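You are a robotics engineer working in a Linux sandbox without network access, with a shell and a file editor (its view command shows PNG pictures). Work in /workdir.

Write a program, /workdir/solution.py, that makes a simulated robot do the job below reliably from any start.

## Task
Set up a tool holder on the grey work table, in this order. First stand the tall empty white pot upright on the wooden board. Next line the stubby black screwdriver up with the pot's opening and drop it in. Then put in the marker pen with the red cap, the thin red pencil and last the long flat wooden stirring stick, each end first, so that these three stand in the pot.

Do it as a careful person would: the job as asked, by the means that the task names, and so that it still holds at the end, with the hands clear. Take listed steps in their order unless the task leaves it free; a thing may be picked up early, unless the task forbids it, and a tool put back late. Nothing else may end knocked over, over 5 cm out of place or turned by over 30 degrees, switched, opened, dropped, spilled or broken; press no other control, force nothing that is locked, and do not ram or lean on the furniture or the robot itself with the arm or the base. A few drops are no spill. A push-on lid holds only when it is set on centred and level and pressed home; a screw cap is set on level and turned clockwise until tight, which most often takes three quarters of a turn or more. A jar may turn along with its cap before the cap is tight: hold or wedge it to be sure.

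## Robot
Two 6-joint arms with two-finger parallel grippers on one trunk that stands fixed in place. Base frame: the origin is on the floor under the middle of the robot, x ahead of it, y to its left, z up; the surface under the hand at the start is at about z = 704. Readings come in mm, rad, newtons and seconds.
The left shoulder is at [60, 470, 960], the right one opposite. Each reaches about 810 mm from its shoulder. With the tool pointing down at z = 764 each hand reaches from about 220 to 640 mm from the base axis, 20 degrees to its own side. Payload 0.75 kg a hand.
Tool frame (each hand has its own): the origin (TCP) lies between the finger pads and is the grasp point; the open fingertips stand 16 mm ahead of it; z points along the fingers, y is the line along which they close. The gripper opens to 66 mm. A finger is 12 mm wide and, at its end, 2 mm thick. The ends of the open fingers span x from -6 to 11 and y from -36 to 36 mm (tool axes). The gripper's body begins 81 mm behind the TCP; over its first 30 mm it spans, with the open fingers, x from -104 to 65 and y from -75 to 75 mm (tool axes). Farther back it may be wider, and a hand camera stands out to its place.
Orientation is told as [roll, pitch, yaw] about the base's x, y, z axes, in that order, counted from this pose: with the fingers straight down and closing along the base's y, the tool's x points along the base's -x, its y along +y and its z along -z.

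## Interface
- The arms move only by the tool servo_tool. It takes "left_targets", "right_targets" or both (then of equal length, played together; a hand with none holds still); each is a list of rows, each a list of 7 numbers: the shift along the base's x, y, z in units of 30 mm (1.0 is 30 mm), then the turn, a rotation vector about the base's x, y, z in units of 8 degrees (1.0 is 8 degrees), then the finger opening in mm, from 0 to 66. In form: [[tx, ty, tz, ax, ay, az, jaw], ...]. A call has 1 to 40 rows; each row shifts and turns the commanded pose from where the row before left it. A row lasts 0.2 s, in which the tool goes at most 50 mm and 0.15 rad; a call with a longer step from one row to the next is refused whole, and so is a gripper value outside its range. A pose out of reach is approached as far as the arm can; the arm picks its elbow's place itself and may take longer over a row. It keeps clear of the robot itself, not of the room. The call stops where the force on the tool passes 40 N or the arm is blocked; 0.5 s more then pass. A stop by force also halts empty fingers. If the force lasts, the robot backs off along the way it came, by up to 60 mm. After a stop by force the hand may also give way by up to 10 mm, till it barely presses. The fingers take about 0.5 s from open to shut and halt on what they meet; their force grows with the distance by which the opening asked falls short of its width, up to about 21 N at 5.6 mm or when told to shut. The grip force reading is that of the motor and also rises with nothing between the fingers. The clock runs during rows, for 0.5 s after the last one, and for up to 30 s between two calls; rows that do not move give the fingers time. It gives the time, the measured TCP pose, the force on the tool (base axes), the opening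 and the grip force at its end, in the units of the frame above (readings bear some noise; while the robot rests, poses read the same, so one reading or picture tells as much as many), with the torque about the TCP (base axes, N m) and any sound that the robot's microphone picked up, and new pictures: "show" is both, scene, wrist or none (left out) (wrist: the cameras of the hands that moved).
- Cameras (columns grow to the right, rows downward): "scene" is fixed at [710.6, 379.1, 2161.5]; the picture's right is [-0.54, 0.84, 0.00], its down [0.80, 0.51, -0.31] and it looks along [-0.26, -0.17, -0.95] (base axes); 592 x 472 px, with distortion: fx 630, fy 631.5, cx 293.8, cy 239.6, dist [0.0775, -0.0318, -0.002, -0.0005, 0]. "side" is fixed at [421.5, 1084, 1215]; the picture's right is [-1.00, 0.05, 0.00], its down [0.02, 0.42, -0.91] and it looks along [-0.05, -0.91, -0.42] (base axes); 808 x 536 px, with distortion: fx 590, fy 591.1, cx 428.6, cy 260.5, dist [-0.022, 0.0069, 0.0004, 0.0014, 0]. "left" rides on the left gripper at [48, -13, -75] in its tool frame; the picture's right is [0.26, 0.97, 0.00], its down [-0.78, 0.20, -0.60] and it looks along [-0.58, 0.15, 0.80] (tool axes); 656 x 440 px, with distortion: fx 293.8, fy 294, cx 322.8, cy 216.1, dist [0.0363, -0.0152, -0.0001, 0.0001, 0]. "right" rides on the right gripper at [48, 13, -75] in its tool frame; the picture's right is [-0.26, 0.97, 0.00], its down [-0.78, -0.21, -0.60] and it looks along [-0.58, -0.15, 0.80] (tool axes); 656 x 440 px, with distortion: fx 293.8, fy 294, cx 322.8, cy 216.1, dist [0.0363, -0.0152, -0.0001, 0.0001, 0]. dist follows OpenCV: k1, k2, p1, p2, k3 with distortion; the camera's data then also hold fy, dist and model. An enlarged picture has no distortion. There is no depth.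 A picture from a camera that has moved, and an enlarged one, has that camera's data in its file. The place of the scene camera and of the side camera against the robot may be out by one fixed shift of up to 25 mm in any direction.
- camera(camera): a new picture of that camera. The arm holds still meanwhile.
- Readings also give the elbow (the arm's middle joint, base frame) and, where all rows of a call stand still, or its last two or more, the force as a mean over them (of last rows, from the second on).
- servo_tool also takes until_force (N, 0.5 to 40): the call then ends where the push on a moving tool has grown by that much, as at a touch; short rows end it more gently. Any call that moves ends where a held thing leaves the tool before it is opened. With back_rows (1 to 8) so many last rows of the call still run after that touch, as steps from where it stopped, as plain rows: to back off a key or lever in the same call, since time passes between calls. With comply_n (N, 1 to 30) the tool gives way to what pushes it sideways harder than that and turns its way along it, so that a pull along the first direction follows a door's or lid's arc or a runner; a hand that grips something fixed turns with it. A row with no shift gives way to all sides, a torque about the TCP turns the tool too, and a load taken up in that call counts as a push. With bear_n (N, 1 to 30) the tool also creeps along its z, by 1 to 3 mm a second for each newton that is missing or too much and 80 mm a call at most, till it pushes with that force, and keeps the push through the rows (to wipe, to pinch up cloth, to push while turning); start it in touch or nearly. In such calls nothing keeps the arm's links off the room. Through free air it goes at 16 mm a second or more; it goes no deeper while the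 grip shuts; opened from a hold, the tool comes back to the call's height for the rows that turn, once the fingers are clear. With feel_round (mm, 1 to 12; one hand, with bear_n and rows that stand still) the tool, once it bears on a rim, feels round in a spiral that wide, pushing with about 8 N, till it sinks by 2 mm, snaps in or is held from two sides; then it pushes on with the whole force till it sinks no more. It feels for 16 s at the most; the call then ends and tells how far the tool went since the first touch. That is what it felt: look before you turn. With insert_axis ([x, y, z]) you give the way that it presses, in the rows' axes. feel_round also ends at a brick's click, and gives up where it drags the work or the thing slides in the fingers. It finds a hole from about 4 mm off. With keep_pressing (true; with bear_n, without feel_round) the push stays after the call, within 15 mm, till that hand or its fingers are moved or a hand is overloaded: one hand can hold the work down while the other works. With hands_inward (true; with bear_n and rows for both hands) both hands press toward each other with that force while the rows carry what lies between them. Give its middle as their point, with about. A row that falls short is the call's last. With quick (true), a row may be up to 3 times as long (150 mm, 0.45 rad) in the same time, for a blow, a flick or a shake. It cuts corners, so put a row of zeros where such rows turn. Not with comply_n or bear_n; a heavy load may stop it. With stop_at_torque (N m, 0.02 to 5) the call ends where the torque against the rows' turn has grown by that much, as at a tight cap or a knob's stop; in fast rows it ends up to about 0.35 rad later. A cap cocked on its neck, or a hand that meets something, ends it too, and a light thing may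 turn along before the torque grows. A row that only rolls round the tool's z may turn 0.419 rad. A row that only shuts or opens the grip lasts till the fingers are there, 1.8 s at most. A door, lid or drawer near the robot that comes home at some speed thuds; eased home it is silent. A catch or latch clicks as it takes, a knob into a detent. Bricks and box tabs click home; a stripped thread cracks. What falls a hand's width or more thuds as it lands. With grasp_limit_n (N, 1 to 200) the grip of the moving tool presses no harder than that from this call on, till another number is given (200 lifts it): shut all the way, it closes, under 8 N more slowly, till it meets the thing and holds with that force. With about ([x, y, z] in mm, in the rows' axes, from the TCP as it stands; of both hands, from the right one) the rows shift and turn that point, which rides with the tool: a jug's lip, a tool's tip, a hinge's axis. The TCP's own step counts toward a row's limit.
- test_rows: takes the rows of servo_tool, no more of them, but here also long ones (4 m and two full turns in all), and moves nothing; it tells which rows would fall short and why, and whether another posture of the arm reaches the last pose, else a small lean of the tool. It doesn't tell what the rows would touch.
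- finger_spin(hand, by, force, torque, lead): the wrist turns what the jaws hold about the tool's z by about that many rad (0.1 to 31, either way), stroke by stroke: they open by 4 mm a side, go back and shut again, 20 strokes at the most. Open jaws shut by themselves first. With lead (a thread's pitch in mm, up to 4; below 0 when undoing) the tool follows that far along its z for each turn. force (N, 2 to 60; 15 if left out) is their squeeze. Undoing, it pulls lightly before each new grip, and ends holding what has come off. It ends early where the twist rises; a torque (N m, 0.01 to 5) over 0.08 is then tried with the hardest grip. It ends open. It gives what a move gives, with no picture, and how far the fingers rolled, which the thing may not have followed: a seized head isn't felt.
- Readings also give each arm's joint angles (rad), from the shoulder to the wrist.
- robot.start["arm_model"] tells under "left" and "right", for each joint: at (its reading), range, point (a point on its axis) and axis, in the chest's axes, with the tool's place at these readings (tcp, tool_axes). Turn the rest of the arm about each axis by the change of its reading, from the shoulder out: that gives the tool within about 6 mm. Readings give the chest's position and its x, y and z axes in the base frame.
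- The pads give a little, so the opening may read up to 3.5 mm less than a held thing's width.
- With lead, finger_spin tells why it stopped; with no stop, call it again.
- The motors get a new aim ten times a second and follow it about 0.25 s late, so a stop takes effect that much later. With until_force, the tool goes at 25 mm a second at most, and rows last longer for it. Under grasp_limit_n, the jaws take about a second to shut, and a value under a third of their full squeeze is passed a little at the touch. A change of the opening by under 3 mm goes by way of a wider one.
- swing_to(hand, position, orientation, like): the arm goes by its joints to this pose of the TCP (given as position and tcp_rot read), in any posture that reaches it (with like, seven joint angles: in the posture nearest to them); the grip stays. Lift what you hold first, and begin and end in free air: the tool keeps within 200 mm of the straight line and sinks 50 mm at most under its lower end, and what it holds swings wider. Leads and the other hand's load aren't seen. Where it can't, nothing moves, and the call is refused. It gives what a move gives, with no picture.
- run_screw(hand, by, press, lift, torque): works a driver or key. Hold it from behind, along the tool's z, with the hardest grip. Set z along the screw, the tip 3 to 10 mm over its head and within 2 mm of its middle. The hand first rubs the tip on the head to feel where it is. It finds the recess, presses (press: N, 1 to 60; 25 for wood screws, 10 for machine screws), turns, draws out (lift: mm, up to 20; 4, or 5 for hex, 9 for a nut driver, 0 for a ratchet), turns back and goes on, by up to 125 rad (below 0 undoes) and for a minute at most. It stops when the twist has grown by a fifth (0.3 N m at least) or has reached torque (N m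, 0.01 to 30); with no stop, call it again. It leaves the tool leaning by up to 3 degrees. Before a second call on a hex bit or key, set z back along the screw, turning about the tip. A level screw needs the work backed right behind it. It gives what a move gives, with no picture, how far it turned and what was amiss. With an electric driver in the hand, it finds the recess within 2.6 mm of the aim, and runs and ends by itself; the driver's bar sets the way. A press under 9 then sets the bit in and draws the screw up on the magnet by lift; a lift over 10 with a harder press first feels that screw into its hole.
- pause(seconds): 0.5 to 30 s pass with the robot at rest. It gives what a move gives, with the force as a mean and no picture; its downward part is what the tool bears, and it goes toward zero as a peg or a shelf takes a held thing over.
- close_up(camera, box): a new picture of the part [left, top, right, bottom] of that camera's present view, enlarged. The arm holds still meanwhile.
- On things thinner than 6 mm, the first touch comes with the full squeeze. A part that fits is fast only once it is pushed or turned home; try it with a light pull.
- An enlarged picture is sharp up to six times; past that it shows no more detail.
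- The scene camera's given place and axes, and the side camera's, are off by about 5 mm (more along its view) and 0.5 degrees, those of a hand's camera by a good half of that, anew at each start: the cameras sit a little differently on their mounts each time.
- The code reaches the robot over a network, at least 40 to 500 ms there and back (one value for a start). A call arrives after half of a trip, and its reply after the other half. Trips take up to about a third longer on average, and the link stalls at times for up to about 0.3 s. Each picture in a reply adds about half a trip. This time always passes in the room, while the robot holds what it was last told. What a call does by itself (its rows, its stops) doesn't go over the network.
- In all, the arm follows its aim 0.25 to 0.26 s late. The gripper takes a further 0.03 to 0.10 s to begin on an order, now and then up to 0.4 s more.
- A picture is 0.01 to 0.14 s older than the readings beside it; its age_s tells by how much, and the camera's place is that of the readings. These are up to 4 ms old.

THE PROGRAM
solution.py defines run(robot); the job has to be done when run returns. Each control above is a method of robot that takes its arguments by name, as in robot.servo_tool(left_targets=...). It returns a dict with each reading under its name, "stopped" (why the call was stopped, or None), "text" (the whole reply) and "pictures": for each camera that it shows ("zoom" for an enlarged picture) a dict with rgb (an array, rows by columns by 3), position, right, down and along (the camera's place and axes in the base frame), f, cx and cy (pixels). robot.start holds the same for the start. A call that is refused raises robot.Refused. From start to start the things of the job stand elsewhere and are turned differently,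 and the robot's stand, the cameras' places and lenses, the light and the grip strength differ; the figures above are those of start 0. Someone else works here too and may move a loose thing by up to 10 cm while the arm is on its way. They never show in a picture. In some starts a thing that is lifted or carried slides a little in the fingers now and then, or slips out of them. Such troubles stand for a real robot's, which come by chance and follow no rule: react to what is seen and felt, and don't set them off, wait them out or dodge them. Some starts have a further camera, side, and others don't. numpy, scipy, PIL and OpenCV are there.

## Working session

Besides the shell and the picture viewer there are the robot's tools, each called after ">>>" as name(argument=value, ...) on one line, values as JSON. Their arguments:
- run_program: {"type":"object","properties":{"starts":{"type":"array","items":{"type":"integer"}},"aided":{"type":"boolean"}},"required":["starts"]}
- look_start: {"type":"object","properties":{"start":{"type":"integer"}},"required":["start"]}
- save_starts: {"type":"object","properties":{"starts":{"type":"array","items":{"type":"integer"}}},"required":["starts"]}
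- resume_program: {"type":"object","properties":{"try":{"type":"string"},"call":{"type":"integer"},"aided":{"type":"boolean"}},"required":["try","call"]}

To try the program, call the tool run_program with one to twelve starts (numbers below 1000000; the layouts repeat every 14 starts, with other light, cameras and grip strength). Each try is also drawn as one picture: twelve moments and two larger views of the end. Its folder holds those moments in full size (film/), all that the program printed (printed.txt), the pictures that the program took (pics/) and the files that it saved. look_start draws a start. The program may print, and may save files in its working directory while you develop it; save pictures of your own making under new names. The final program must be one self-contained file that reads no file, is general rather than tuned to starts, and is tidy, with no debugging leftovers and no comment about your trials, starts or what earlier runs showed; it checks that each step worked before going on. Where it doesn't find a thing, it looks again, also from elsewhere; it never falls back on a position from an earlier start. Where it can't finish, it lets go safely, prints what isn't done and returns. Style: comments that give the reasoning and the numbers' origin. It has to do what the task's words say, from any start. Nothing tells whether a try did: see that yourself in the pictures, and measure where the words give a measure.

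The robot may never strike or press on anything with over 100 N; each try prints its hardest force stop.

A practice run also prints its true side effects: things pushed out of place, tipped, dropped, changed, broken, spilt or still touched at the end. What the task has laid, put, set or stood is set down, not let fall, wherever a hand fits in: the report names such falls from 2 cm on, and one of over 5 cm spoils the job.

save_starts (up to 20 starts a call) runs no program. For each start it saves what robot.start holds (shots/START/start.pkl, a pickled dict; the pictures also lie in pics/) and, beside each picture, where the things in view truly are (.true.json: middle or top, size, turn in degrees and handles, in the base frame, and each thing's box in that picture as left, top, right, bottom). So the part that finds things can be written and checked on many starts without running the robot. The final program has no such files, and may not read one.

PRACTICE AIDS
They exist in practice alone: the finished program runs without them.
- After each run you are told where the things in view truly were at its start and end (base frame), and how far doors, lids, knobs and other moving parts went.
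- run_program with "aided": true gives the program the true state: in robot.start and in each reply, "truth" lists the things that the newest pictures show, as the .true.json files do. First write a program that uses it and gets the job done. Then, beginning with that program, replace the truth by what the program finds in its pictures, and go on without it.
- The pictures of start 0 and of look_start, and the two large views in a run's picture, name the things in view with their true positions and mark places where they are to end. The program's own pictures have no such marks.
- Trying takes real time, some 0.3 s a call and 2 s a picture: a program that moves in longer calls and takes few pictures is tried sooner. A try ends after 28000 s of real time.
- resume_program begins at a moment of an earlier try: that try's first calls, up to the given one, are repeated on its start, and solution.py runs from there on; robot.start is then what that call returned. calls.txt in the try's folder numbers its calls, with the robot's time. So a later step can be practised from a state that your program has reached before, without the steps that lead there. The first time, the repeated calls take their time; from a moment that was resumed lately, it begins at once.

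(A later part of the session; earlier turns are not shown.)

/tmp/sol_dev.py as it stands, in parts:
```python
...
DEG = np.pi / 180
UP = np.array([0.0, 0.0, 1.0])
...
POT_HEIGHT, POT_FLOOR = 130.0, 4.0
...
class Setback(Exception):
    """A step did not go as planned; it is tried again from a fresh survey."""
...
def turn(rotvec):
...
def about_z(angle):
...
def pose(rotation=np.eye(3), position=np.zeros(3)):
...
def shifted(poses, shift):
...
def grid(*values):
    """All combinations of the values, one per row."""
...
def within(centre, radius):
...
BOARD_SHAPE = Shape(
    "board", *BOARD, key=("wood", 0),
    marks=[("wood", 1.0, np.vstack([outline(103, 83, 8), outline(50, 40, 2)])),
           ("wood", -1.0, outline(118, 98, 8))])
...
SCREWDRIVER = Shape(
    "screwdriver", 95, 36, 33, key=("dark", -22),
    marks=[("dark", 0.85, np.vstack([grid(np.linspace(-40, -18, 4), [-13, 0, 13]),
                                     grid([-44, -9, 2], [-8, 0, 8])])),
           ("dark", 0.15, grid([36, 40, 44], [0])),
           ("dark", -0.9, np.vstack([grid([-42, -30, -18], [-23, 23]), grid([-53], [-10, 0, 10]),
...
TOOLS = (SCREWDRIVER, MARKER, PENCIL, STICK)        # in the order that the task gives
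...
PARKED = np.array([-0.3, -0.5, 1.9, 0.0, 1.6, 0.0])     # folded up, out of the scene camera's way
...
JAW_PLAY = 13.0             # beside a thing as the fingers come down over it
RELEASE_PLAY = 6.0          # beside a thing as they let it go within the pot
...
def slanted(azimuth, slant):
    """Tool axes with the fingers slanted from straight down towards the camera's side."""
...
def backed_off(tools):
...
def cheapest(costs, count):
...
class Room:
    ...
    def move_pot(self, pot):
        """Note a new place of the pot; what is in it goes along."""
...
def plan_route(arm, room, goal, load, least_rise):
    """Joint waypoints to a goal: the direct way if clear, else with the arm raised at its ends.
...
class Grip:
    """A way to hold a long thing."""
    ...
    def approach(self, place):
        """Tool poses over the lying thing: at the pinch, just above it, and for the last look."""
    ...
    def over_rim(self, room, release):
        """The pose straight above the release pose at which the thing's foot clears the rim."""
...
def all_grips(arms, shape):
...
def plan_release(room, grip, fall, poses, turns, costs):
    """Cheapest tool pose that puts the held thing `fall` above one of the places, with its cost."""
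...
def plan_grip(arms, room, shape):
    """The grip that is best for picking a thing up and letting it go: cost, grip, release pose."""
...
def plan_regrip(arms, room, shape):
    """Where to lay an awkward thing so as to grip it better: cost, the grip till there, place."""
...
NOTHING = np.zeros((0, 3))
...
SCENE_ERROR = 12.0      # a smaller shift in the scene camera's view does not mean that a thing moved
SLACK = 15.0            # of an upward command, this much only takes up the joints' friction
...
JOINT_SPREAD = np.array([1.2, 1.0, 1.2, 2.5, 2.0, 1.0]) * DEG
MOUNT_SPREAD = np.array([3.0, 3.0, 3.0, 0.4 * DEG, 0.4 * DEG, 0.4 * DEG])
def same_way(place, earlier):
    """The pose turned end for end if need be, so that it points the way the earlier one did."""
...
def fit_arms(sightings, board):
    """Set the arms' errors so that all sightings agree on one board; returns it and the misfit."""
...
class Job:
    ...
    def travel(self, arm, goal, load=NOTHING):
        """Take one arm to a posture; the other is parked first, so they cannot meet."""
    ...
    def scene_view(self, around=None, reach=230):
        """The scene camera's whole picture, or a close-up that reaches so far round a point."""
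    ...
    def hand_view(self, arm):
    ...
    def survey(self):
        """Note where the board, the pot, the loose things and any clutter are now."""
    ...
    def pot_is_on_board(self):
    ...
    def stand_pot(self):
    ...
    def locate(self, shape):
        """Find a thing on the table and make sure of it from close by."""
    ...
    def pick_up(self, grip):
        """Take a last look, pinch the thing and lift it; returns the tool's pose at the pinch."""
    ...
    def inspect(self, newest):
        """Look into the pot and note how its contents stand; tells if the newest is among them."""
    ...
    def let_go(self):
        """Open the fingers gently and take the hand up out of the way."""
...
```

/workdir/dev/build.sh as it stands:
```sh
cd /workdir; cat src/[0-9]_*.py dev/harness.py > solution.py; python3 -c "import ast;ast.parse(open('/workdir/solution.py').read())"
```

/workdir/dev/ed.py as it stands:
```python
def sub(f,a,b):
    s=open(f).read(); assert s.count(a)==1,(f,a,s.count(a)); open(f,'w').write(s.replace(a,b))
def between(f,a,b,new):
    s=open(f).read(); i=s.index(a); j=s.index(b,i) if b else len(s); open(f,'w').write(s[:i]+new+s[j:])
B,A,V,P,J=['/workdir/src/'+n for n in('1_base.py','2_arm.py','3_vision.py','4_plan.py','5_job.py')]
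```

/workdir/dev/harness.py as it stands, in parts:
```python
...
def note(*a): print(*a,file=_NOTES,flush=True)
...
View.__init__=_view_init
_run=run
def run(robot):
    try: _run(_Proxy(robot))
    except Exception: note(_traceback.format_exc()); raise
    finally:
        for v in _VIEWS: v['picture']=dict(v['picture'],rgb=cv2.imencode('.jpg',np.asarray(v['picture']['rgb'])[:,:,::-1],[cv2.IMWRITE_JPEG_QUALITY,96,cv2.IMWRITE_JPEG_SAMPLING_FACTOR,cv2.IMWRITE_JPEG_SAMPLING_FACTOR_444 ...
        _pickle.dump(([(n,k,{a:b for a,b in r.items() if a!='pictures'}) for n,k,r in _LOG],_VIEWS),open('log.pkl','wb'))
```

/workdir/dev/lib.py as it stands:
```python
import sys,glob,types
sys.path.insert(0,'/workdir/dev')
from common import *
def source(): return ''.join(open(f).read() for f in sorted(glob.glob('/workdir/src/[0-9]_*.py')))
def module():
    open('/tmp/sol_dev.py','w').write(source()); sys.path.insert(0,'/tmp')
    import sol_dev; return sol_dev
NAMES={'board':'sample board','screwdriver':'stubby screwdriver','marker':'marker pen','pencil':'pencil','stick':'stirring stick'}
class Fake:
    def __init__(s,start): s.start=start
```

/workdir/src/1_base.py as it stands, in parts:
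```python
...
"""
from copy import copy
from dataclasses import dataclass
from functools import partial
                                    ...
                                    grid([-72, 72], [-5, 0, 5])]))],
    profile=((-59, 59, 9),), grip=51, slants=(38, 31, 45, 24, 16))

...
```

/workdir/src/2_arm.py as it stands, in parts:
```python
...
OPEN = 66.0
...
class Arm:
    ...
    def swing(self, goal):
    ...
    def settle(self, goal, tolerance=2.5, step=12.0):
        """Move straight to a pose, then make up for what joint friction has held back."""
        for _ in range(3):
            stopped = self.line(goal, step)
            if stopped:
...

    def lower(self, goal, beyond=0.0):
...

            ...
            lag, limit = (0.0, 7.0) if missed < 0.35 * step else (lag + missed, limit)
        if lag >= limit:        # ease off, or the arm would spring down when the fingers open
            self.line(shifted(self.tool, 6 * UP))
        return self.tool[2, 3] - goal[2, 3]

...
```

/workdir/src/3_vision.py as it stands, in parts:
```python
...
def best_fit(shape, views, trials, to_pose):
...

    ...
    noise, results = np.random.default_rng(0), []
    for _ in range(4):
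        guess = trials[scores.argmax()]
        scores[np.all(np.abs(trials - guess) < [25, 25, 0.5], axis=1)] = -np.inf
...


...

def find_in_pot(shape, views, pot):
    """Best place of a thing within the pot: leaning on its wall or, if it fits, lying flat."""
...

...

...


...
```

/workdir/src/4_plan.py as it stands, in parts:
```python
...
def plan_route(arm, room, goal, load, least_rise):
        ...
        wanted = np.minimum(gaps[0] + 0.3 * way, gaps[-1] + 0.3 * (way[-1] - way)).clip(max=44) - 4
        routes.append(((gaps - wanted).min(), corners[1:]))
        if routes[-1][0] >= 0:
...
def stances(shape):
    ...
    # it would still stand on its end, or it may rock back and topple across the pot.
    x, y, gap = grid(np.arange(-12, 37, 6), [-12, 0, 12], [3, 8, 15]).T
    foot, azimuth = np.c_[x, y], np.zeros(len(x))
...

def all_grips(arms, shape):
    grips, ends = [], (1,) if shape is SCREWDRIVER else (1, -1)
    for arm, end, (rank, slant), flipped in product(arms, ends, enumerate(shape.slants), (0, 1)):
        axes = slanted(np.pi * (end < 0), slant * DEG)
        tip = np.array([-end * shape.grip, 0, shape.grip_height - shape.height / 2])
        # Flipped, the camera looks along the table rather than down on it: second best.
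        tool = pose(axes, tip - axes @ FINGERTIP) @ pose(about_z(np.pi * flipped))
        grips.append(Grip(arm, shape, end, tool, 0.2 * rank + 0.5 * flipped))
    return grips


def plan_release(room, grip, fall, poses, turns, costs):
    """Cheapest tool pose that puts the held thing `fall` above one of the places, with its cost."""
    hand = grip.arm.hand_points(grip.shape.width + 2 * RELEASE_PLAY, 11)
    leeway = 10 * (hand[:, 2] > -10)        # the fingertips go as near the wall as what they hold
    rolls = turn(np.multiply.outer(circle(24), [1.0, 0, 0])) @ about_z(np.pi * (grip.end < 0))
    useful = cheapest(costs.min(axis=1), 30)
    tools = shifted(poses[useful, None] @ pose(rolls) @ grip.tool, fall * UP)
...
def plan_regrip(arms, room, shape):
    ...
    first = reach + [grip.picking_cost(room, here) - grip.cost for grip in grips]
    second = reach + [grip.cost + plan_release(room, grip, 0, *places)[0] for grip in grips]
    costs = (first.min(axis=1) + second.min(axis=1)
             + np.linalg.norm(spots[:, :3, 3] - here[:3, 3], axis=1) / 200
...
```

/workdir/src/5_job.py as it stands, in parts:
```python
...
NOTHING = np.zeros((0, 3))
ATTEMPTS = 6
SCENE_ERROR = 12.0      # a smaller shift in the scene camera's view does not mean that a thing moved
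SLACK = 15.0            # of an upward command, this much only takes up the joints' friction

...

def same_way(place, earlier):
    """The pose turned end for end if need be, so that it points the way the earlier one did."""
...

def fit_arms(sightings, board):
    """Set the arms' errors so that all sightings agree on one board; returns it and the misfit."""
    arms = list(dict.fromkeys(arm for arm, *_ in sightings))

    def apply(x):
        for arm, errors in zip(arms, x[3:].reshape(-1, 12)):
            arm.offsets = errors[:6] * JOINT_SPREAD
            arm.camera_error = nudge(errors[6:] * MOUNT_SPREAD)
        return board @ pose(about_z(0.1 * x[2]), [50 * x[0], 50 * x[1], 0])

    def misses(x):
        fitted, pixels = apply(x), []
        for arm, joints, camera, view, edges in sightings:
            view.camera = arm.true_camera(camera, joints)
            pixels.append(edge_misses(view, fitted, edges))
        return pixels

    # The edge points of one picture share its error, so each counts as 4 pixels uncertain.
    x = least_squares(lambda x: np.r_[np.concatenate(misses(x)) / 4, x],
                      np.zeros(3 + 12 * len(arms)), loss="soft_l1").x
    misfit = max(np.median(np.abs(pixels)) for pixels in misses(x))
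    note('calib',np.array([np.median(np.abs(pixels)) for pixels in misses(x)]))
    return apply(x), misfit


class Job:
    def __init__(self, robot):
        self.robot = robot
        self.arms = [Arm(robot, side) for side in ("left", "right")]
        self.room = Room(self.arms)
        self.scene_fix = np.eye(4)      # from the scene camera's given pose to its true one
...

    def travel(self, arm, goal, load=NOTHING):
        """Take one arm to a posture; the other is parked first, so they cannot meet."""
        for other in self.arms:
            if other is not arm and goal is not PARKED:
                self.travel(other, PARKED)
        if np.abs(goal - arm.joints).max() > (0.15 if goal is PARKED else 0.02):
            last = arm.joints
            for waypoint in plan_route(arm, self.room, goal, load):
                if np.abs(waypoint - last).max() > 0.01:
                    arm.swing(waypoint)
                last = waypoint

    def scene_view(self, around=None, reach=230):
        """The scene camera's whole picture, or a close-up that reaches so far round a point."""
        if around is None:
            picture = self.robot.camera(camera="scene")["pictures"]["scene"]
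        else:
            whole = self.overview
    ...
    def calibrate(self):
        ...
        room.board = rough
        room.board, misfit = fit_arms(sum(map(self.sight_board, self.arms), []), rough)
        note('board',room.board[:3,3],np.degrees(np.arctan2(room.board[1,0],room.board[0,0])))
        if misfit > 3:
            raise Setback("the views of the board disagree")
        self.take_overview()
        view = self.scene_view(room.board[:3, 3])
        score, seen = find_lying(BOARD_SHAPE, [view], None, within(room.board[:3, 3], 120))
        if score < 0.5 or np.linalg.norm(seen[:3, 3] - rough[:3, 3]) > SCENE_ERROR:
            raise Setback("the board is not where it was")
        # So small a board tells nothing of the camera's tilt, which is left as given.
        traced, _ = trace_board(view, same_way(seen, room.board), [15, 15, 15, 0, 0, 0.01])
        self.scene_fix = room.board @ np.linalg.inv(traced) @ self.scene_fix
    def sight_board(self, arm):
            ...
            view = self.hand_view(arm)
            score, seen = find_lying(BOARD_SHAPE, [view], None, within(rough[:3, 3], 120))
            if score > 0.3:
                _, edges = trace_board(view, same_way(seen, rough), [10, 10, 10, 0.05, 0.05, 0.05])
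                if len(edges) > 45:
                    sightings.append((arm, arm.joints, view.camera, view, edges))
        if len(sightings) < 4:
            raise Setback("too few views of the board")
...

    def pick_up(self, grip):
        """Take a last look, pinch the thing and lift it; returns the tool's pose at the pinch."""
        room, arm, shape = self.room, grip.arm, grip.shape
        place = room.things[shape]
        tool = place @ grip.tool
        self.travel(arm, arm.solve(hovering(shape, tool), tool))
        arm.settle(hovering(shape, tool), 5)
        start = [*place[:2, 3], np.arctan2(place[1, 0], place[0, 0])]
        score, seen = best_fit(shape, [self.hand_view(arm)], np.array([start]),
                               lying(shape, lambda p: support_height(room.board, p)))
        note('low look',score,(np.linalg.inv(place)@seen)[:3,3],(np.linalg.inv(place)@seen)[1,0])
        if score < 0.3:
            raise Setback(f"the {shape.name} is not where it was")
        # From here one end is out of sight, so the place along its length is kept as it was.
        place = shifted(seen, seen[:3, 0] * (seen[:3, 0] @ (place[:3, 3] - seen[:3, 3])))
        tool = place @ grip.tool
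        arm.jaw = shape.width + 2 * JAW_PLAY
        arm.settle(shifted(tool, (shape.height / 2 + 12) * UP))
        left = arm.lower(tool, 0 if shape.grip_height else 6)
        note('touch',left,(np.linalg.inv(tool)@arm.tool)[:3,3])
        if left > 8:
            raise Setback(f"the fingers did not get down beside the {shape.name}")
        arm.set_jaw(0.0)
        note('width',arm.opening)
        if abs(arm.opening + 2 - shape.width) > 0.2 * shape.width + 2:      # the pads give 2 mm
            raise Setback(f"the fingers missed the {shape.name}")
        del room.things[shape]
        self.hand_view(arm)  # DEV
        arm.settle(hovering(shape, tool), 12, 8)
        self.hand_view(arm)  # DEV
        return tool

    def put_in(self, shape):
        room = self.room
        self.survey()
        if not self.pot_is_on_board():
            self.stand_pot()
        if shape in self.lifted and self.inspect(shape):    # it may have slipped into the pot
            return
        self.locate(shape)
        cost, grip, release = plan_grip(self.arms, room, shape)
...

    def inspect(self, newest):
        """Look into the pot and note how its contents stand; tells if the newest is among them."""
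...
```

```bash
cd /workdir; python3 - <<'E'
import sys; sys.path.insert(0,'dev')
from ed import *
between(P,'def all_grips','def plan_release','''def all_grips(arms, shape):
    """Flipped, the camera looks along the table rather than down on it, which is second best.
    Leaning the hand sideways adds reach but lifts one fingertip, which is the last resort."""
    grips, ends = [], (1,) if shape is SCREWDRIVER else (1, -1)
    for arm, end, (rank, slant), flipped, lean in product(arms, ends, enumerate(shape.slants),
                                                          (0, 1), (0, -1, 1)):
        axes = slanted(np.pi * (end < 0), slant * DEG)
        tip = np.array([-end * shape.grip, 0, shape.grip_height - shape.height / 2])
        tool = (pose(turn([lean * 15 * DEG, 0, 0])) @ pose(axes, tip - axes @ FINGERTIP)
                @ pose(about_z(np.pi * flipped)))
        grips.append(Grip(arm, shape, end, tool, 0.2 * rank + 0.5 * flipped + 1.5 * abs(lean)))
    return grips


''')
sub(P,"leeway = 10 * (hand[:, 2] > -10)        # the fingertips go as near the wall as what they hold","leeway = 8 * (hand[:, 2] > -10)         # the fingertips go as near the wall as what they hold")
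sub(P,"""    second = reach + [grip.cost + plan_release(room, grip, 0, *places)[0] for grip in grips]
""","""    second = reach + [grip.cost + plan_release(room, grip, 0, *places)[0] if grip.cost < 1 else np.inf
                      for grip in grips]
""")
sub(B,"slants=(38, 31, 45, 24, 16))","slants=(38, 31, 45, 24, 16, 5))")
between(J,'    def travel(self','    def scene_view','''    def travel(self, arm, goal, load=NOTHING):
        """Take one arm to a posture; the other is parked first, so they cannot meet."""
        for other in self.arms:
            if other is not arm and goal is not PARKED:
                self.travel(other, PARKED)
        if np.abs(goal - arm.joints).max() < (0.15 if goal is PARKED else 0.02):
            return
        for least_rise in (0, 0.2, 0.45):       # the robot may refuse a swing as too low
            route = plan_route(arm, self.room, goal, load, least_rise)
            with suppress(self.robot.Refused):
                for last, waypoint in zip(route, route[1:]):
                    if np.abs(waypoint - last).max() > 0.01:
                        arm.swing(waypoint)
                return
        raise Setback("the robot finds no way for the arm")

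''')
sub(P,"routes.append(((gaps - wanted).min(), corners[1:]))","routes.append(((gaps - wanted).min(), corners))")
sub(B,"from copy import copy\n","from contextlib import suppress\nfrom copy import copy\n")
between(J,'def fit_arms','class Job','''def fit_arms(sightings, board):
    """Set the arms' errors so that the sightings agree on one board, and return that board."""
    arms = list(dict.fromkeys(arm for arm, *_ in sightings))

    def apply(x):
        for arm, errors in zip(arms, x[3:].reshape(-1, 12)):
            arm.offsets = errors[:6] * JOINT_SPREAD
            arm.camera_error = nudge(errors[6:] * MOUNT_SPREAD)
        return board @ pose(about_z(0.1 * x[2]), [50 * x[0], 50 * x[1], 0])

    def misses(x):
        fitted, pixels = apply(x), []
        for arm, joints, camera, view, edges in sightings:
            view.camera = arm.true_camera(camera, joints)
            pixels.append(edge_misses(view, fitted, edges))
        return pixels

    while all(sum(arm is sighting[0] for sighting in sightings) >= LEAST_SIGHTINGS for arm in arms):
        # The edge points of one picture share its error, so each counts as 4 pixels uncertain.
        x = least_squares(lambda x: np.r_[np.concatenate(misses(x)) / 4, x],
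                          np.zeros(3 + 12 * len(arms)), loss="soft_l1").x
        misfits = [np.percentile(np.abs(pixels), 75) for pixels in misses(x)]
        note('calib',np.array(misfits))
        if max(misfits) < 3:
            return apply(x)
        del sightings[np.argmax(misfits)]
    raise Setback("the views of the board disagree")


''')
sub(J,"ATTEMPTS = 6\n","ATTEMPTS = 6\nLEAST_SIGHTINGS = 4     # of the board by each arm: six numbers each, for its twelve errors\n")
sub(J,"""        room.board, misfit = fit_arms(sum(map(self.sight_board, self.arms), []), rough)
""","""        room.board = fit_arms(sum(map(self.sight_board, self.arms), []), rough)
""")
sub(J,"""        if misfit > 3:
            raise Setback("the views of the board disagree")
""","")
sub(J,"""            score, seen = find_lying(BOARD_SHAPE, [view], None, within(rough[:3, 3], 120))
            if score > 0.3:
                _, edges = trace_board(view, same_way(seen, rough), [10, 10, 10, 0.05, 0.05, 0.05])""","""            score, seen = refind_lying(BOARD_SHAPE, [view], None, rough, 60)
            if score > 0.3:
                _, edges = trace_board(view, seen, [10, 10, 10, 0.05, 0.05, 0.05])""")
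sub(J,"if len(sightings) < 4:","if len(sightings) < LEAST_SIGHTINGS:")
sub(J,"""        score, seen = find_lying(BOARD_SHAPE, [view], None, within(room.board[:3, 3], 120))
""","""        score, seen = refind_lying(BOARD_SHAPE, [view], None, rough, 30)
""")
sub(J,"trace_board(view, same_way(seen, room.board), [15","trace_board(view, seen, [15")
between(J,'def same_way','def fit_arms','')
sub(V,'def find_in_pot','''def refind_lying(shape, views, board, place, reach):
    """Best place of a lying thing that is turned much as at `place` and within reach of it."""
    shifts = np.arange(-reach, reach + 1, 6)
    trials = grid(shifts, shifts, [0]) + [*place[:2, 3], np.arctan2(place[1, 0], place[0, 0])]
    return best_fit(shape, views, trials, lying(shape, board))


def find_in_pot''')
between(J,'    def pick_up','    def inspect','''    def pick_up(self, grip):
        """Take a last look, pinch the thing and lift it; returns where it lay."""
        room, arm, shape = self.room, grip.arm, grip.shape
        self.grip = grip  # DEV
        place = room.things[shape]
        pinch, _, hover = grip.approach(place)
        self.travel(arm, arm.solve(hover, pinch))
        arm.settle(hover, 5)
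        score, seen = refind_lying(shape, [self.hand_view(arm)], room.board, place, 0)
        note('low look',score,(np.linalg.inv(place)@seen)[:3,3],(np.linalg.inv(place)@seen)[1,0])
        if score < 0.3:
            raise Setback(f"the {shape.name} is not where it was")
        # From here one end is out of sight, so the place along its length is kept as it was.
        place = shifted(seen, seen[:3, 0] * (seen[:3, 0] @ (place[:3, 3] - seen[:3, 3])))
        pinch, above, hover = grip.approach(place)
        arm.jaw = shape.width + 2 * JAW_PLAY
        arm.settle(above)
        left = arm.lower(pinch, 0 if shape.grip_height else 7)
        note('touch',left,(np.linalg.inv(pinch)@arm.tool)[:3,3])
        if left > 8 + abs(pinch[2, 1]) * arm.jaw / 2:
            raise Setback(f"the fingers did not get down beside the {shape.name}")
        arm.set_jaw(0.0)
        note('width',arm.opening)
        if abs(arm.opening + 2 - shape.width) > 0.2 * shape.width + 2:      # the pads give 2 mm
            raise Setback(f"the fingers missed the {shape.name}")
        del room.things[shape]
        arm.settle(hover, 12, 8)
        self.hand_view(arm)  # DEV
        return place

    def lay_down(self, grip, place):
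        pinch, above, hover = grip.approach(place)
        self.travel(grip.arm, grip.arm.solve(hover, pinch), grip.load)
        grip.arm.settle(above, 4)
        grip.arm.lower(pinch, 3)
        self.let_go()

    def choose_grip(self, shape):
        """A grip on the thing and where to let go; if it lies badly, it is first laid better."""
        self.locate(shape)
        cost, grip, release = plan_grip(self.arms, self.room, shape)
        if cost > AWKWARD:
            better, first_grip, spot = plan_regrip(self.arms, self.room, shape)
            note('REGRIP?',cost,better,None if spot is None else (spot[:3,3],spot[:3,0]))
            if better + 1.5 < cost:
                self.pick_up(first_grip)
                self.lay_down(first_grip, spot)
                self.survey()
                self.locate(shape)
                cost, grip, release = plan_grip(self.arms, self.room, shape)
        if grip is None:
            raise Setback(f"no grip on the {shape.name} is within reach")
        P=release@np.linalg.inv(grip.tool)  # DEV
        note('PLAN',shape.name,grip.arm.side,'cost %.2f'%cost,'end',grip.end,'slant %.0f lean %.0f'%tuple(np.degrees(np.arcsin((self.room.things[shape]@grip.tool)[2,:2]))),'goal',P[:3,3],P[:3,0])
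        return grip, release

    def put_in(self, shape):
        room = self.room
        self.survey()
        if not self.pot_is_on_board():
            self.stand_pot()
        if shape in self.lifted and self.inspect(shape):    # it may have slipped into the pot
            return
        grip, release = self.choose_grip(shape)
        arm, place = grip.arm, self.pick_up(grip)
        self.lifted.add(shape)
        try:
            self.lower_into_pot(grip, release)
        except self.troubles:
            if arm.holding:
                self.lay_down(grip, place)
            raise
        arm.set_jaw(shape.width + 2 * RELEASE_PLAY, 3)
        room.things[shape] = arm.tool @ np.linalg.inv(grip.tool)
        arm.line(shifted(backed_off(arm.tool), SLACK * UP), 6)
        arm.line(shifted(arm.tool, 45 * UP))
        arm.set_jaw(OPEN)
        if not self.inspect(shape):
            raise Setback(f"the {shape.name} is not to be seen in the pot")

    def lower_into_pot(self, grip, release):
        room, arm = self.room, grip.arm
        hover = grip.over_rim(room, release)
        self.travel(arm, arm.solve(hover, release), grip.load)
        arm.settle(hover, 5)
        view = self.scene_view(room.pot + POT_HEIGHT * UP)
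        strength, pot = find_pot(view, room.board, room.pot[:2] + [[-120], [120]])
        note('hover pot',strength,pot,room.pot)
        if strength > 0.55 and np.linalg.norm(pot - room.pot) > SCENE_ERROR:
            room.move_pot(pot)
            raise Setback("the pot is not where it was")
        self.hand_view(arm)  # DEV
        arm.settle(shifted(hover, -20 * UP), 3)
        arm.settle(shifted(release, 40 * UP), 3, 7)
        left = arm.lower(release, 0 if grip.shape is SCREWDRIVER else 5)
        note('insert',left,arm.tool[:3,3]-release[:3,3])
        if not arm.holding:
            raise Setback(f"the {grip.shape.name} has slipped out")
        if left > 22:
            arm.settle(hover, 10)
            raise Setback(f"the {grip.shape.name} met something on its way down")

''')
# easing off belongs to opening the fingers
sub(A,"""        if lag >= limit:        # ease off, or the arm would spring down when the fingers open
            self.line(shifted(self.tool, 6 * UP))
""","""        if lag >= limit and self.holding:   # ease off, or the arm springs down when it lets go
            self.line(shifted(self.tool, 6 * UP))
""")
E
python3 dev/tplan.py 0 1 9 12; sh dev/build.sh
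```

```text
0 pot left [458.  29. 716.] [ 0.22  0.4   1.88  0.05  0.76 -1.91] [ 0.89  0.69  1.3  -0.05  1.05 -1.18] off 0 0.2s
   regrip? 3.7 2.9 [ 353. -187.] [-1.   -0.09] (array([ 385., -315.]), array([-1.,  0.]))
   scr r c3.66 slant 34 cl 8 [0.52 0.96 1.34 0.46 1.37 0.14] [ 0.98  0.78  1.19 -0.43  0.66  0.73] tilt 20 az 30 z 109 gap 16 foot 159 0.7s
   mar r c3.46 slant -31 cl 20 [ 1.17  0.68  1.97 -1.08  0.59  2.19] [0.79 0.91 1.05 0.85 0.74 1.84] tilt 13 az 90 z 72 gap 3 foot 2 1.6s
   pen r c1.48 slant -30 cl 102 [ 0.71  0.68  1.95 -1.39  0.26  1.85] [ 1.04  0.86  1.15 -1.08  0.86 -1.43] tilt 8 az -30 z 90 gap 7 foot 12 0.5s
   sti l c0.37 slant 22 cl 82 [-0.42  0.53  2.28  1.36  0.27  1.04] [ 0.7   0.74  1.25  1.12  0.77 -1.58] tilt 13 az -90 z 122 gap 16 foot 13 0.4s
1 pot left [389.  36. 716.] [ 0.3   0.36  1.94  0.11  0.76 -2.39] [ 0.9   0.53  1.6   0.02  0.91 -1.73] off 0 0.2s
   scr r c1.28 slant 25 cl 52 [ 0.15  0.49  2.4  -1.5  -0.34 -2.51] [ 1.22  0.83  1.14 -0.87  1.05  1.63] tilt 20 az 0 z 119 gap 17 foot 164 0.2s
   regrip? 4.4 2.0 [ 430. -120.] [1. 0.] (array([ 430., -184.]), array([ 0.5 , -0.87]))
   mar r c1.27 slant 38 cl 30 [0.28 0.91 1.48 0.75 1.08 0.85] [ 0.89  0.82  1.19  0.77  0.7  -1.16] tilt 10 az 75 z 72 gap 6 foot 7 3.3s
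   pen r c1.18 slant 30 cl 147 [ 0.29  0.62  2.12 -1.04 -0.19 -2.4 ] [ 1.15  0.53  2.09  0.51 -0.75 -0.26] tilt 10 az -135 z 89 gap 3 foot 20 0.4s
   sti l c0.42 slant 22 cl 206 [-0.31  0.68  1.87  0.69  0.6   1.25] [ 0.71  0.69  1.37  1.21  0.98 -1.78] tilt 10 az -90 z 123 gap 23 foot 16 0.4s
9 pot left [442. -13. 716.] [ 0.52  0.37  1.92  0.04  0.74 -1.86] [ 0.92  0.75  1.18 -0.02  1.1  -1.43] off 0 0.2s
   scr r c1.55 slant 25 cl 11 [ 0.7   0.47  2.45 -1.27  0.45 -0.51] [ 1.12  0.88  1.05 -0.85  1.19  1.7 ] tilt 20 az -15 z 119 gap 17 foot 178 0.2s
   regrip? 5.1 1.3 [ 554. -194.] [ 0.48 -0.87] (array([ 554., -194.]), array([-0.17, -0.98]))
   mar r c1.13 slant 38 cl 76 [0.21 0.9  1.51 1.01 0.74 1.18] [ 0.75  0.82  1.18  0.81  0.78 -1.29] tilt 10 az 75 z 72 gap 6 foot 9 3.5s
   pen r c0.80 slant 30 cl 30 [ 1.09  0.78  1.71 -0.61  0.96 -0.77] [ 0.74  0.51  2.14 -0.42 -0.76  0.21] tilt 10 az -120 z 89 gap 3 foot 22 0.6s
   sti l c0.76 slant 22 cl 227 [0.25 0.91 1.35 0.04 1.27 0.09] [ 1.17  0.59  1.8   0.82 -0.65 -0.82] tilt 15 az -150 z 121 gap 34 foot 7 0.4s
12 pot left [462. -81. 716.] [0.66 0.36 2.08 0.9  0.44 1.42] [0.95 0.85 1.09 0.32 0.73 2.3 ] off 0 0.2s
   scr r c1.84 slant -25 cl 130 [-0.33  0.55  2.21  1.05  0.49 -2.26] [ 1.03  0.83  1.14 -0.83  1.28 -1.29] tilt 20 az -30 z 119 gap 17 foot 172 0.2s
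   mar r c2.73 slant 36 cl 26 [0.42 0.96 1.39 0.46 1.38 0.1 ] [ 0.62  0.78  1.26  0.83  1.   -1.65] tilt 11 az 105 z 72 gap 6 foot 7 0.9s
   pen r c0.58 slant 30 cl 79 [0.38 0.87 1.49 0.08 1.3  0.11] [ 0.66  0.62  1.59  1.28  0.33 -1.48] tilt 10 az 45 z 89 gap 5 foot 19 0.4s
   sti l c0.34 slant 22 cl 123 [-0.02  0.58  2.12  0.49  0.72  0.56] [ 0.95  0.66  1.57 -0.8  -0.38  0.47] tilt 10 az -165 z 123 gap 45 foot 15 0.4s
```

```bash
cd /workdir; python3 - <<'E'
import sys; sys.path.insert(0,'dev')
from ed import *
sub(P,"[-12, 0, 12], [3, 8, 15]).T","[-12, 0, 12], [3, 6, 10, 16]).T")
sub(P,"cheapest(costs.min(axis=1), 30)","cheapest(costs.min(axis=1), 45)")
sub(P,"leeway = 8 *","leeway = 9 *")
sub(J,"ATTEMPTS = 6\n","ATTEMPTS = 6\nAWKWARD = 3.5           # a plan that costs more has some gap or joint at its very limit\n")
sub(J,"for _ in range(3):\n            try:","for _ in range(4):\n            try:")
H='dev/harness.py'
sub(H,"_run=run\n","""_STATES=[]; _RESUME=None
def _wrap(name):
    f=getattr(Job,name)
    def g(s,*a):
        global _RESUME
        key=a[0].name if a else name
        if _RESUME:
            if _RESUME['key']!=key: return
            st,_RESUME=_RESUME,None
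            for arm,(o,c,m) in zip(s.arms,st['arms']): arm.offsets,arm.camera_error,arm.camera_mount=o,c,m
            by={t.name:t for t in TOOLS}
            s.scene_fix=st['fix']; s.room.board=st['board']; s.room.pot=st['pot']; s.room.things={by[k]:v for k,v in st['things'].items()}; s.lifted={by[k] for k in st['lifted']}
        _STATES.append(dict(key=key,call=sum('refused' not in r for _,_,r in _LOG)-1,arms=[(x.offsets,x.camera_error,x.camera_mount) for x in s.arms],fix=s.scene_fix,board=s.room.board,pot=s.room.pot,things={k.name:v for k,v in s.room.things.items()},lifted=[k.name for k in s.lifted]))
        note('STATE',len(_STATES)-1,key,'call',_STATES[-1]['call'])
        return f(s,*a)
    setattr(Job,name,g)
for _n in ('calibrate','stand_pot','put_in'): _wrap(_n)
_run=run
""")
sub(H,"    finally:\n","    finally:\n        _pickle.dump(_STATES,open('states.pkl','wb'))\n")
E
python3 dev/tplan.py 0 1 6 8 | cut -c1-200; sh dev/build.sh
```

```text
0 pot left [458.  29. 716.] [ 0.22  0.4   1.88  0.05  0.76 -1.91] [ 0.89  0.69  1.3  -0.05  1.05 -1.18] off 0 0.2s
   regrip? 3.7 2.9 [ 353. -187.] [-1.   -0.09] (array([ 385., -315.]), array([-1.,  0.]))
   scr r c3.66 slant 34 cl 8 [0.52 0.96 1.34 0.46 1.37 0.14] [ 0.98  0.78  1.19 -0.43  0.66  0.73] tilt 20 az 30 z 109 gap 16 foot 159 0.7s
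   mar r c3.09 slant -31 cl 20 [ 1.17  0.68  1.97 -1.08  0.59  2.19] [ 0.67  0.72  1.79 -0.89 -0.77 -2.7 ] tilt 13 az -120 z 72 gap -1 foot 10 1.4s
   pen r c1.24 slant -30 cl 102 [ 0.71  0.68  1.95 -1.39  0.26  1.85] [0.75 0.87 1.12 1.04 0.89 1.43] tilt 10 az 135 z 89 gap 8 foot 16 0.5s
   sti l c0.58 slant 22 cl 82 [-0.42  0.53  2.28  1.36  0.27  1.04] [ 1.04  0.77  1.25 -1.25  0.72  1.55] tilt 10 az -45 z 123 gap 35 foot 11 0.4s
1 pot left [389.  36. 716.] [ 0.3   0.36  1.94  0.11  0.76 -2.39] [ 0.9   0.53  1.6   0.02  0.91 -1.73] off 0 0.2s
   scr r c1.28 slant 25 cl 52 [ 0.15  0.49  2.4  -1.5  -0.34 -2.51] [ 1.22  0.83  1.14 -0.87  1.05  1.63] tilt 20 az 0 z 119 gap 17 foot 164 0.2s
   regrip? 4.2 1.8 [ 430. -120.] [1. 0.] (array([ 430., -184.]), array([ 0.5 , -0.87]))
   mar r c1.13 slant 38 cl 30 [0.28 0.91 1.48 0.75 1.08 0.85] [ 0.89  0.83  1.16  0.74  0.71 -1.12] tilt 11 az 75 z 72 gap 4 foot 8 4.3s
   pen r c0.96 slant 30 cl 147 [ 0.29  0.62  2.12 -1.04 -0.19 -2.4 ] [ 0.95  0.54  2.14 -0.12 -0.81  0.06] tilt 13 az -120 z 89 gap 2 foot 18 0.5s
   sti l c0.46 slant 22 cl 206 [-0.31  0.68  1.87  0.69  0.6   1.25] [ 0.68  0.75  1.29  1.19  1.04 -1.72] tilt 10 az -75 z 123 gap 30 foot 14 0.4s
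6 pot left [ 407. -137.  716.] [ 0.6   0.58  1.66  0.71  0.75 -1.76] [ 1.02  0.93  0.93  0.4   0.87 -1.04] off 0 0.3s
   scr r c1.10 slant 35 cl 69 [ 0.13  0.98  1.27 -0.38  1.4  -0.53] [ 1.01  0.57  1.59 -0.71  1.08  1.91] tilt 20 az -30 z 109 gap 16 foot 167 0.2s
   regrip? 3.5 1.0 [ 555. -293.] [-0.95  0.31] (array([ 555., -293.]), array([-1.,  0.]))
   mar r c0.99 slant 38 cl 19 [ 0.51  0.7   2.02  1.07 -0.35  2.52] [ 0.6   0.53  1.75  1.02  0.72 -1.69] tilt 11 az 75 z 72 gap 4 foot 10 4.6s
   pen r c1.12 slant -30 cl 26 [ 0.3   0.51  2.69 -0.31 -0.57 -0.03] [ 0.64  0.42  1.95 -1.48 -0.34 -1.91] tilt 11 az 45 z 89 gap 7 foot 13 0.5s
   sti l c0.33 slant 22 cl 92 [ 0.64  0.6   2.07 -0.97  0.34 -1.43] [ 1.23  0.78  1.34  1.   -0.3  -1.12] tilt 13 az -150 z 122 gap 43 foot 13 0.4s
8 pot left [550.  37. 716.] [ 0.51  0.25  2.16 -0.23  0.48 -2.17] [ 0.72  0.85  1.03 -0.18  1.04 -2.07] off 0 0.2s
   scr r c1.26 slant 35 cl 95 [-0.33  0.57  2.34  1.38  0.62  0.41] [ 0.81  0.89  1.01 -0.03  0.42  0.46] tilt 20 az -30 z 129 gap 15 foot 251 0.2s
   mar r c2.59 slant 31 cl 13 [ 0.74  0.61  2.17  1.48 -0.38  2.38] [ 0.94  0.82  1.55  0.72 -0.57 -0.45] tilt 13 az -135 z 72 gap -1 foot 10 1.6s
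   pen r c0.74 slant 30 cl 70 [ 0.81  0.64  2.05 -1.46  0.34 -1.04] [ 0.54  0.83  1.43 -1.32 -0.74  0.92] tilt 10 az -105 z 89 gap 3 foot 18 0.5s
   sti l c0.49 slant 22 cl 160 [ 0.36  0.63  1.99 -0.69  0.2  -2.15] [ 0.54  0.59  1.86 -0.45 -0.7   0.45] tilt 13 az 90 z 122 gap 43 foot 13 0.4s
```

>>> run_program(starts=[0,9,6,15], aided=true)

```text
start 0: the program ran to its end; ended at 381 s after 279 calls; force stops 4, the hardest at 44 N; side effects: none; picture: runs/010_start0/film.png
truly, at the start (base frame, mm): mixing pot middle [526.0, 339.0, 769.0], turned 16.0 degrees; sample board middle [458.0, 29.0, 710.0], turned -172.0 degrees; stubby screwdriver middle [353.0, -187.0, 720.0], turned -175.0 degrees; marker pen middle [364.0, -133.0, 713.0], turned 176.0 degrees; pencil middle [505.0, -195.0, 708.0], turned -170.0 degrees; stirring stick middle [466.0, 543.0, 708.0], turned -21.0 degrees
truly, at the end (base frame, mm): mixing pot middle [457.0, 34.0, 781.0], turned 11.0 degrees; sample board middle [458.0, 29.0, 710.0], turned -172.0 degrees; stubby screwdriver middle [465.0, 30.0, 729.0], turned -153.0 degrees; marker pen middle [364.0, -133.0, 713.0], turned 177.0 degrees; pencil middle [504.0, -215.0, 708.0], turned -174.0 degrees; stirring stick middle [466.0, 543.0, 708.0], turned -21.0 degrees; lifter lever middle [408.0, -700.0, 766.0], turned to 48.0 degrees (shut 48.0, open 0.0); suction lifter middle [430.0, -700.0, 760.0], turned -90.0 degrees
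truly, parts that move: lifter lever turns from 48 (shut) to 0 (open) degrees: 48 at the start, 48 to 48 on the way, 48 at the end
putting in the screwdriver: the screwdriver is not where it was
putting in the screwdriver: stopped in row 9 (right hand): the held thing left the tool; the commanded pose is now the measured one
putting in the screwdriver: stopped (right hand): the held thing left the tool; the commanded pose is now the measured one
putting in the marker: the fingers missed the marker
putting in the marker: stopped in row 2 (right hand): the force on the tool passed its limit at 40 N (the readings are from after the stop); the commanded pose is now the measured one
putting in the marker: the fingers missed the marker
putting in the marker: stopped in row 2 (right hand): the force on the tool passed its limit at 40 N (the readings are from after the stop); the commanded pose is now the measured one
Not done: putting in the marker; putting in the pencil; putting in the stick

start 9: the program ran to its end; ended at 716 s after 496 calls; force stops 5, the hardest at 40 N; side effects: none; picture: runs/010_start9/film.png
truly, at the start (base frame, mm): mixing pot middle [460.0, 213.0, 769.0], turned -131.0 degrees; sample board middle [442.0, -13.0, 710.0], turned 4.0 degrees; stubby screwdriver middle [335.0, -377.0, 720.0], turned -41.0 degrees; marker pen middle [554.0, -194.0, 713.0], turned -61.0 degrees; pencil middle [365.0, -202.0, 708.0], turned -49.0 degrees; stirring stick middle [411.0, 364.0, 708.0], turned -8.0 degrees
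truly, at the end (base frame, mm): mixing pot middle [442.0, -38.0, 781.0], turned -124.0 degrees; sample board middle [442.0, -13.0, 710.0], turned 4.0 degrees; stubby screwdriver middle [446.0, -41.0, 736.0], turned 175.0 degrees; marker pen middle [443.0, -42.0, 769.0], turned -44.0 degrees; pencil middle [415.0, -83.0, 804.0], turned 51.0 degrees; stirring stick middle [407.0, 359.0, 708.0], turned -9.0 degrees
truly, parts that move: lifter lever turns from 48 (shut) to 0 (open) degrees: 48 at the start, 48 to 48 on the way, 48 at the end
putting in the marker: the fingers missed the marker
putting in the marker: the fingers missed the marker
putting in the marker: the fingers missed the marker
putting in the stick: the fingers missed the stick
putting in the stick: the robot finds no way for the arm
putting in the stick: the robot finds no way for the arm
putting in the stick: the robot finds no way for the arm
Not done: putting in the stick

start 6: the program ran to its end; ended at 359 s after 256 calls; force stops 4, the hardest at 40 N; side effects: none; picture: runs/010_start6/film.png
truly, at the start (base frame, mm): mixing pot middle [486.0, 91.0, 769.0], turned 78.0 degrees; sample board middle [407.0, -137.0, 710.0], turned 2.0 degrees; stubby screwdriver middle [476.0, -505.0, 720.0], turned -133.0 degrees; marker pen middle [555.0, -293.0, 713.0], turned 162.0 degrees; pencil middle [361.0, -325.0, 708.0], turned -144.0 degrees; stirring stick middle [482.0, 283.0, 708.0], turned 10.0 degrees
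truly, at the end (base frame, mm): mixing pot middle [412.0, -129.0, 781.0], turned 85.0 degrees; sample board middle [407.0, -137.0, 710.0], turned 2.0 degrees; stubby screwdriver middle [416.0, -133.0, 738.0], turned 170.0 degrees; marker pen middle [524.0, -405.0, 712.0], turned 106.0 degrees; pencil middle [361.0, -325.0, 708.0], turned -144.0 degrees; stirring stick middle [482.0, 283.0, 708.0], turned 10.0 degrees; lifter lever middle [409.0, -650.0, 766.0], turned to 48.0 degrees (shut 48.0, open 0.0); suction lifter middle [430.0, -650.0, 760.0], turned -90.0 degrees
truly, parts that move: lifter lever turns from 48 (shut) to 0 (open) degrees: 48 at the start, 48 to 48 on the way, 48 at the end
putting in the marker: stopped in row 3 (right hand): the force on the tool passed its limit at 40 N (the readings are from after the stop); the commanded pose is now the measured one
putting in the marker: stopped in row 3 (right hand): the force on the tool passed its limit at 40 N (the readings are from after the stop); the commanded pose is now the measured one
putting in the marker: the fingers missed the marker
putting in the marker: the fingers missed the marker
Not done: putting in the marker; putting in the pencil; putting in the stick

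start 15: the program ran to its end; ended at 343 s after 271 calls; force stops 4, the hardest at 48 N; side effects: none; picture: runs/010_start15/film.png
truly, at the start (base frame, mm): mixing pot middle [471.0, 279.0, 769.0], turned -174.0 degrees; sample board middle [389.0, 36.0, 710.0], turned 98.0 degrees; stubby screwdriver middle [377.0, -335.0, 720.0], turned 61.0 degrees; marker pen middle [430.0, -120.0, 713.0], turned 0.0 degrees; pencil middle [512.0, -280.0, 708.0], turned -144.0 degrees; stirring stick middle [519.0, 475.0, 708.0], turned 123.0 degrees
truly, at the end (base frame, mm): mixing pot middle [389.0, 36.0, 781.0], turned -171.0 degrees; sample board middle [389.0, 37.0, 710.0], turned 98.0 degrees; stubby screwdriver middle [381.0, -335.0, 720.0], turned 54.0 degrees; marker pen middle [430.0, -125.0, 713.0], turned -2.0 degrees; pencil middle [512.0, -280.0, 708.0], turned -144.0 degrees; stirring stick middle [519.0, 475.0, 708.0], turned 123.0 degrees; lifter lever middle [409.0, -700.0, 766.0], turned to 48.0 degrees (shut 48.0, open 0.0); suction lifter middle [430.0, -700.0, 760.0], turned -90.0 degrees
truly, parts that move: lifter lever turns from 48 (shut) to 0 (open) degrees: 48 at the start, 48 to 48 on the way, 48 at the end
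putting in the screwdriver: the robot finds no way for the arm
putting in the screwdriver: the robot finds no way for the arm
putting in the marker: stopped in row 2 (right hand): the force on the tool passed its limit at 40 N (the readings are from after the stop); the commanded pose is now the measured one
putting in the marker: the fingers missed the marker
putting in the marker: stopped in row 1 (right hand): the force on the tool passed its limit at 40 N (the readings are from after the stop); the commanded pose is now the measured one
putting in the marker: stopped in row 2 (right hand): the force on the tool passed its limit at 40 N (the readings are from after the stop); the commanded pose is now the measured one
Not done: putting in the marker; putting in the pencil; putting in the stick
```

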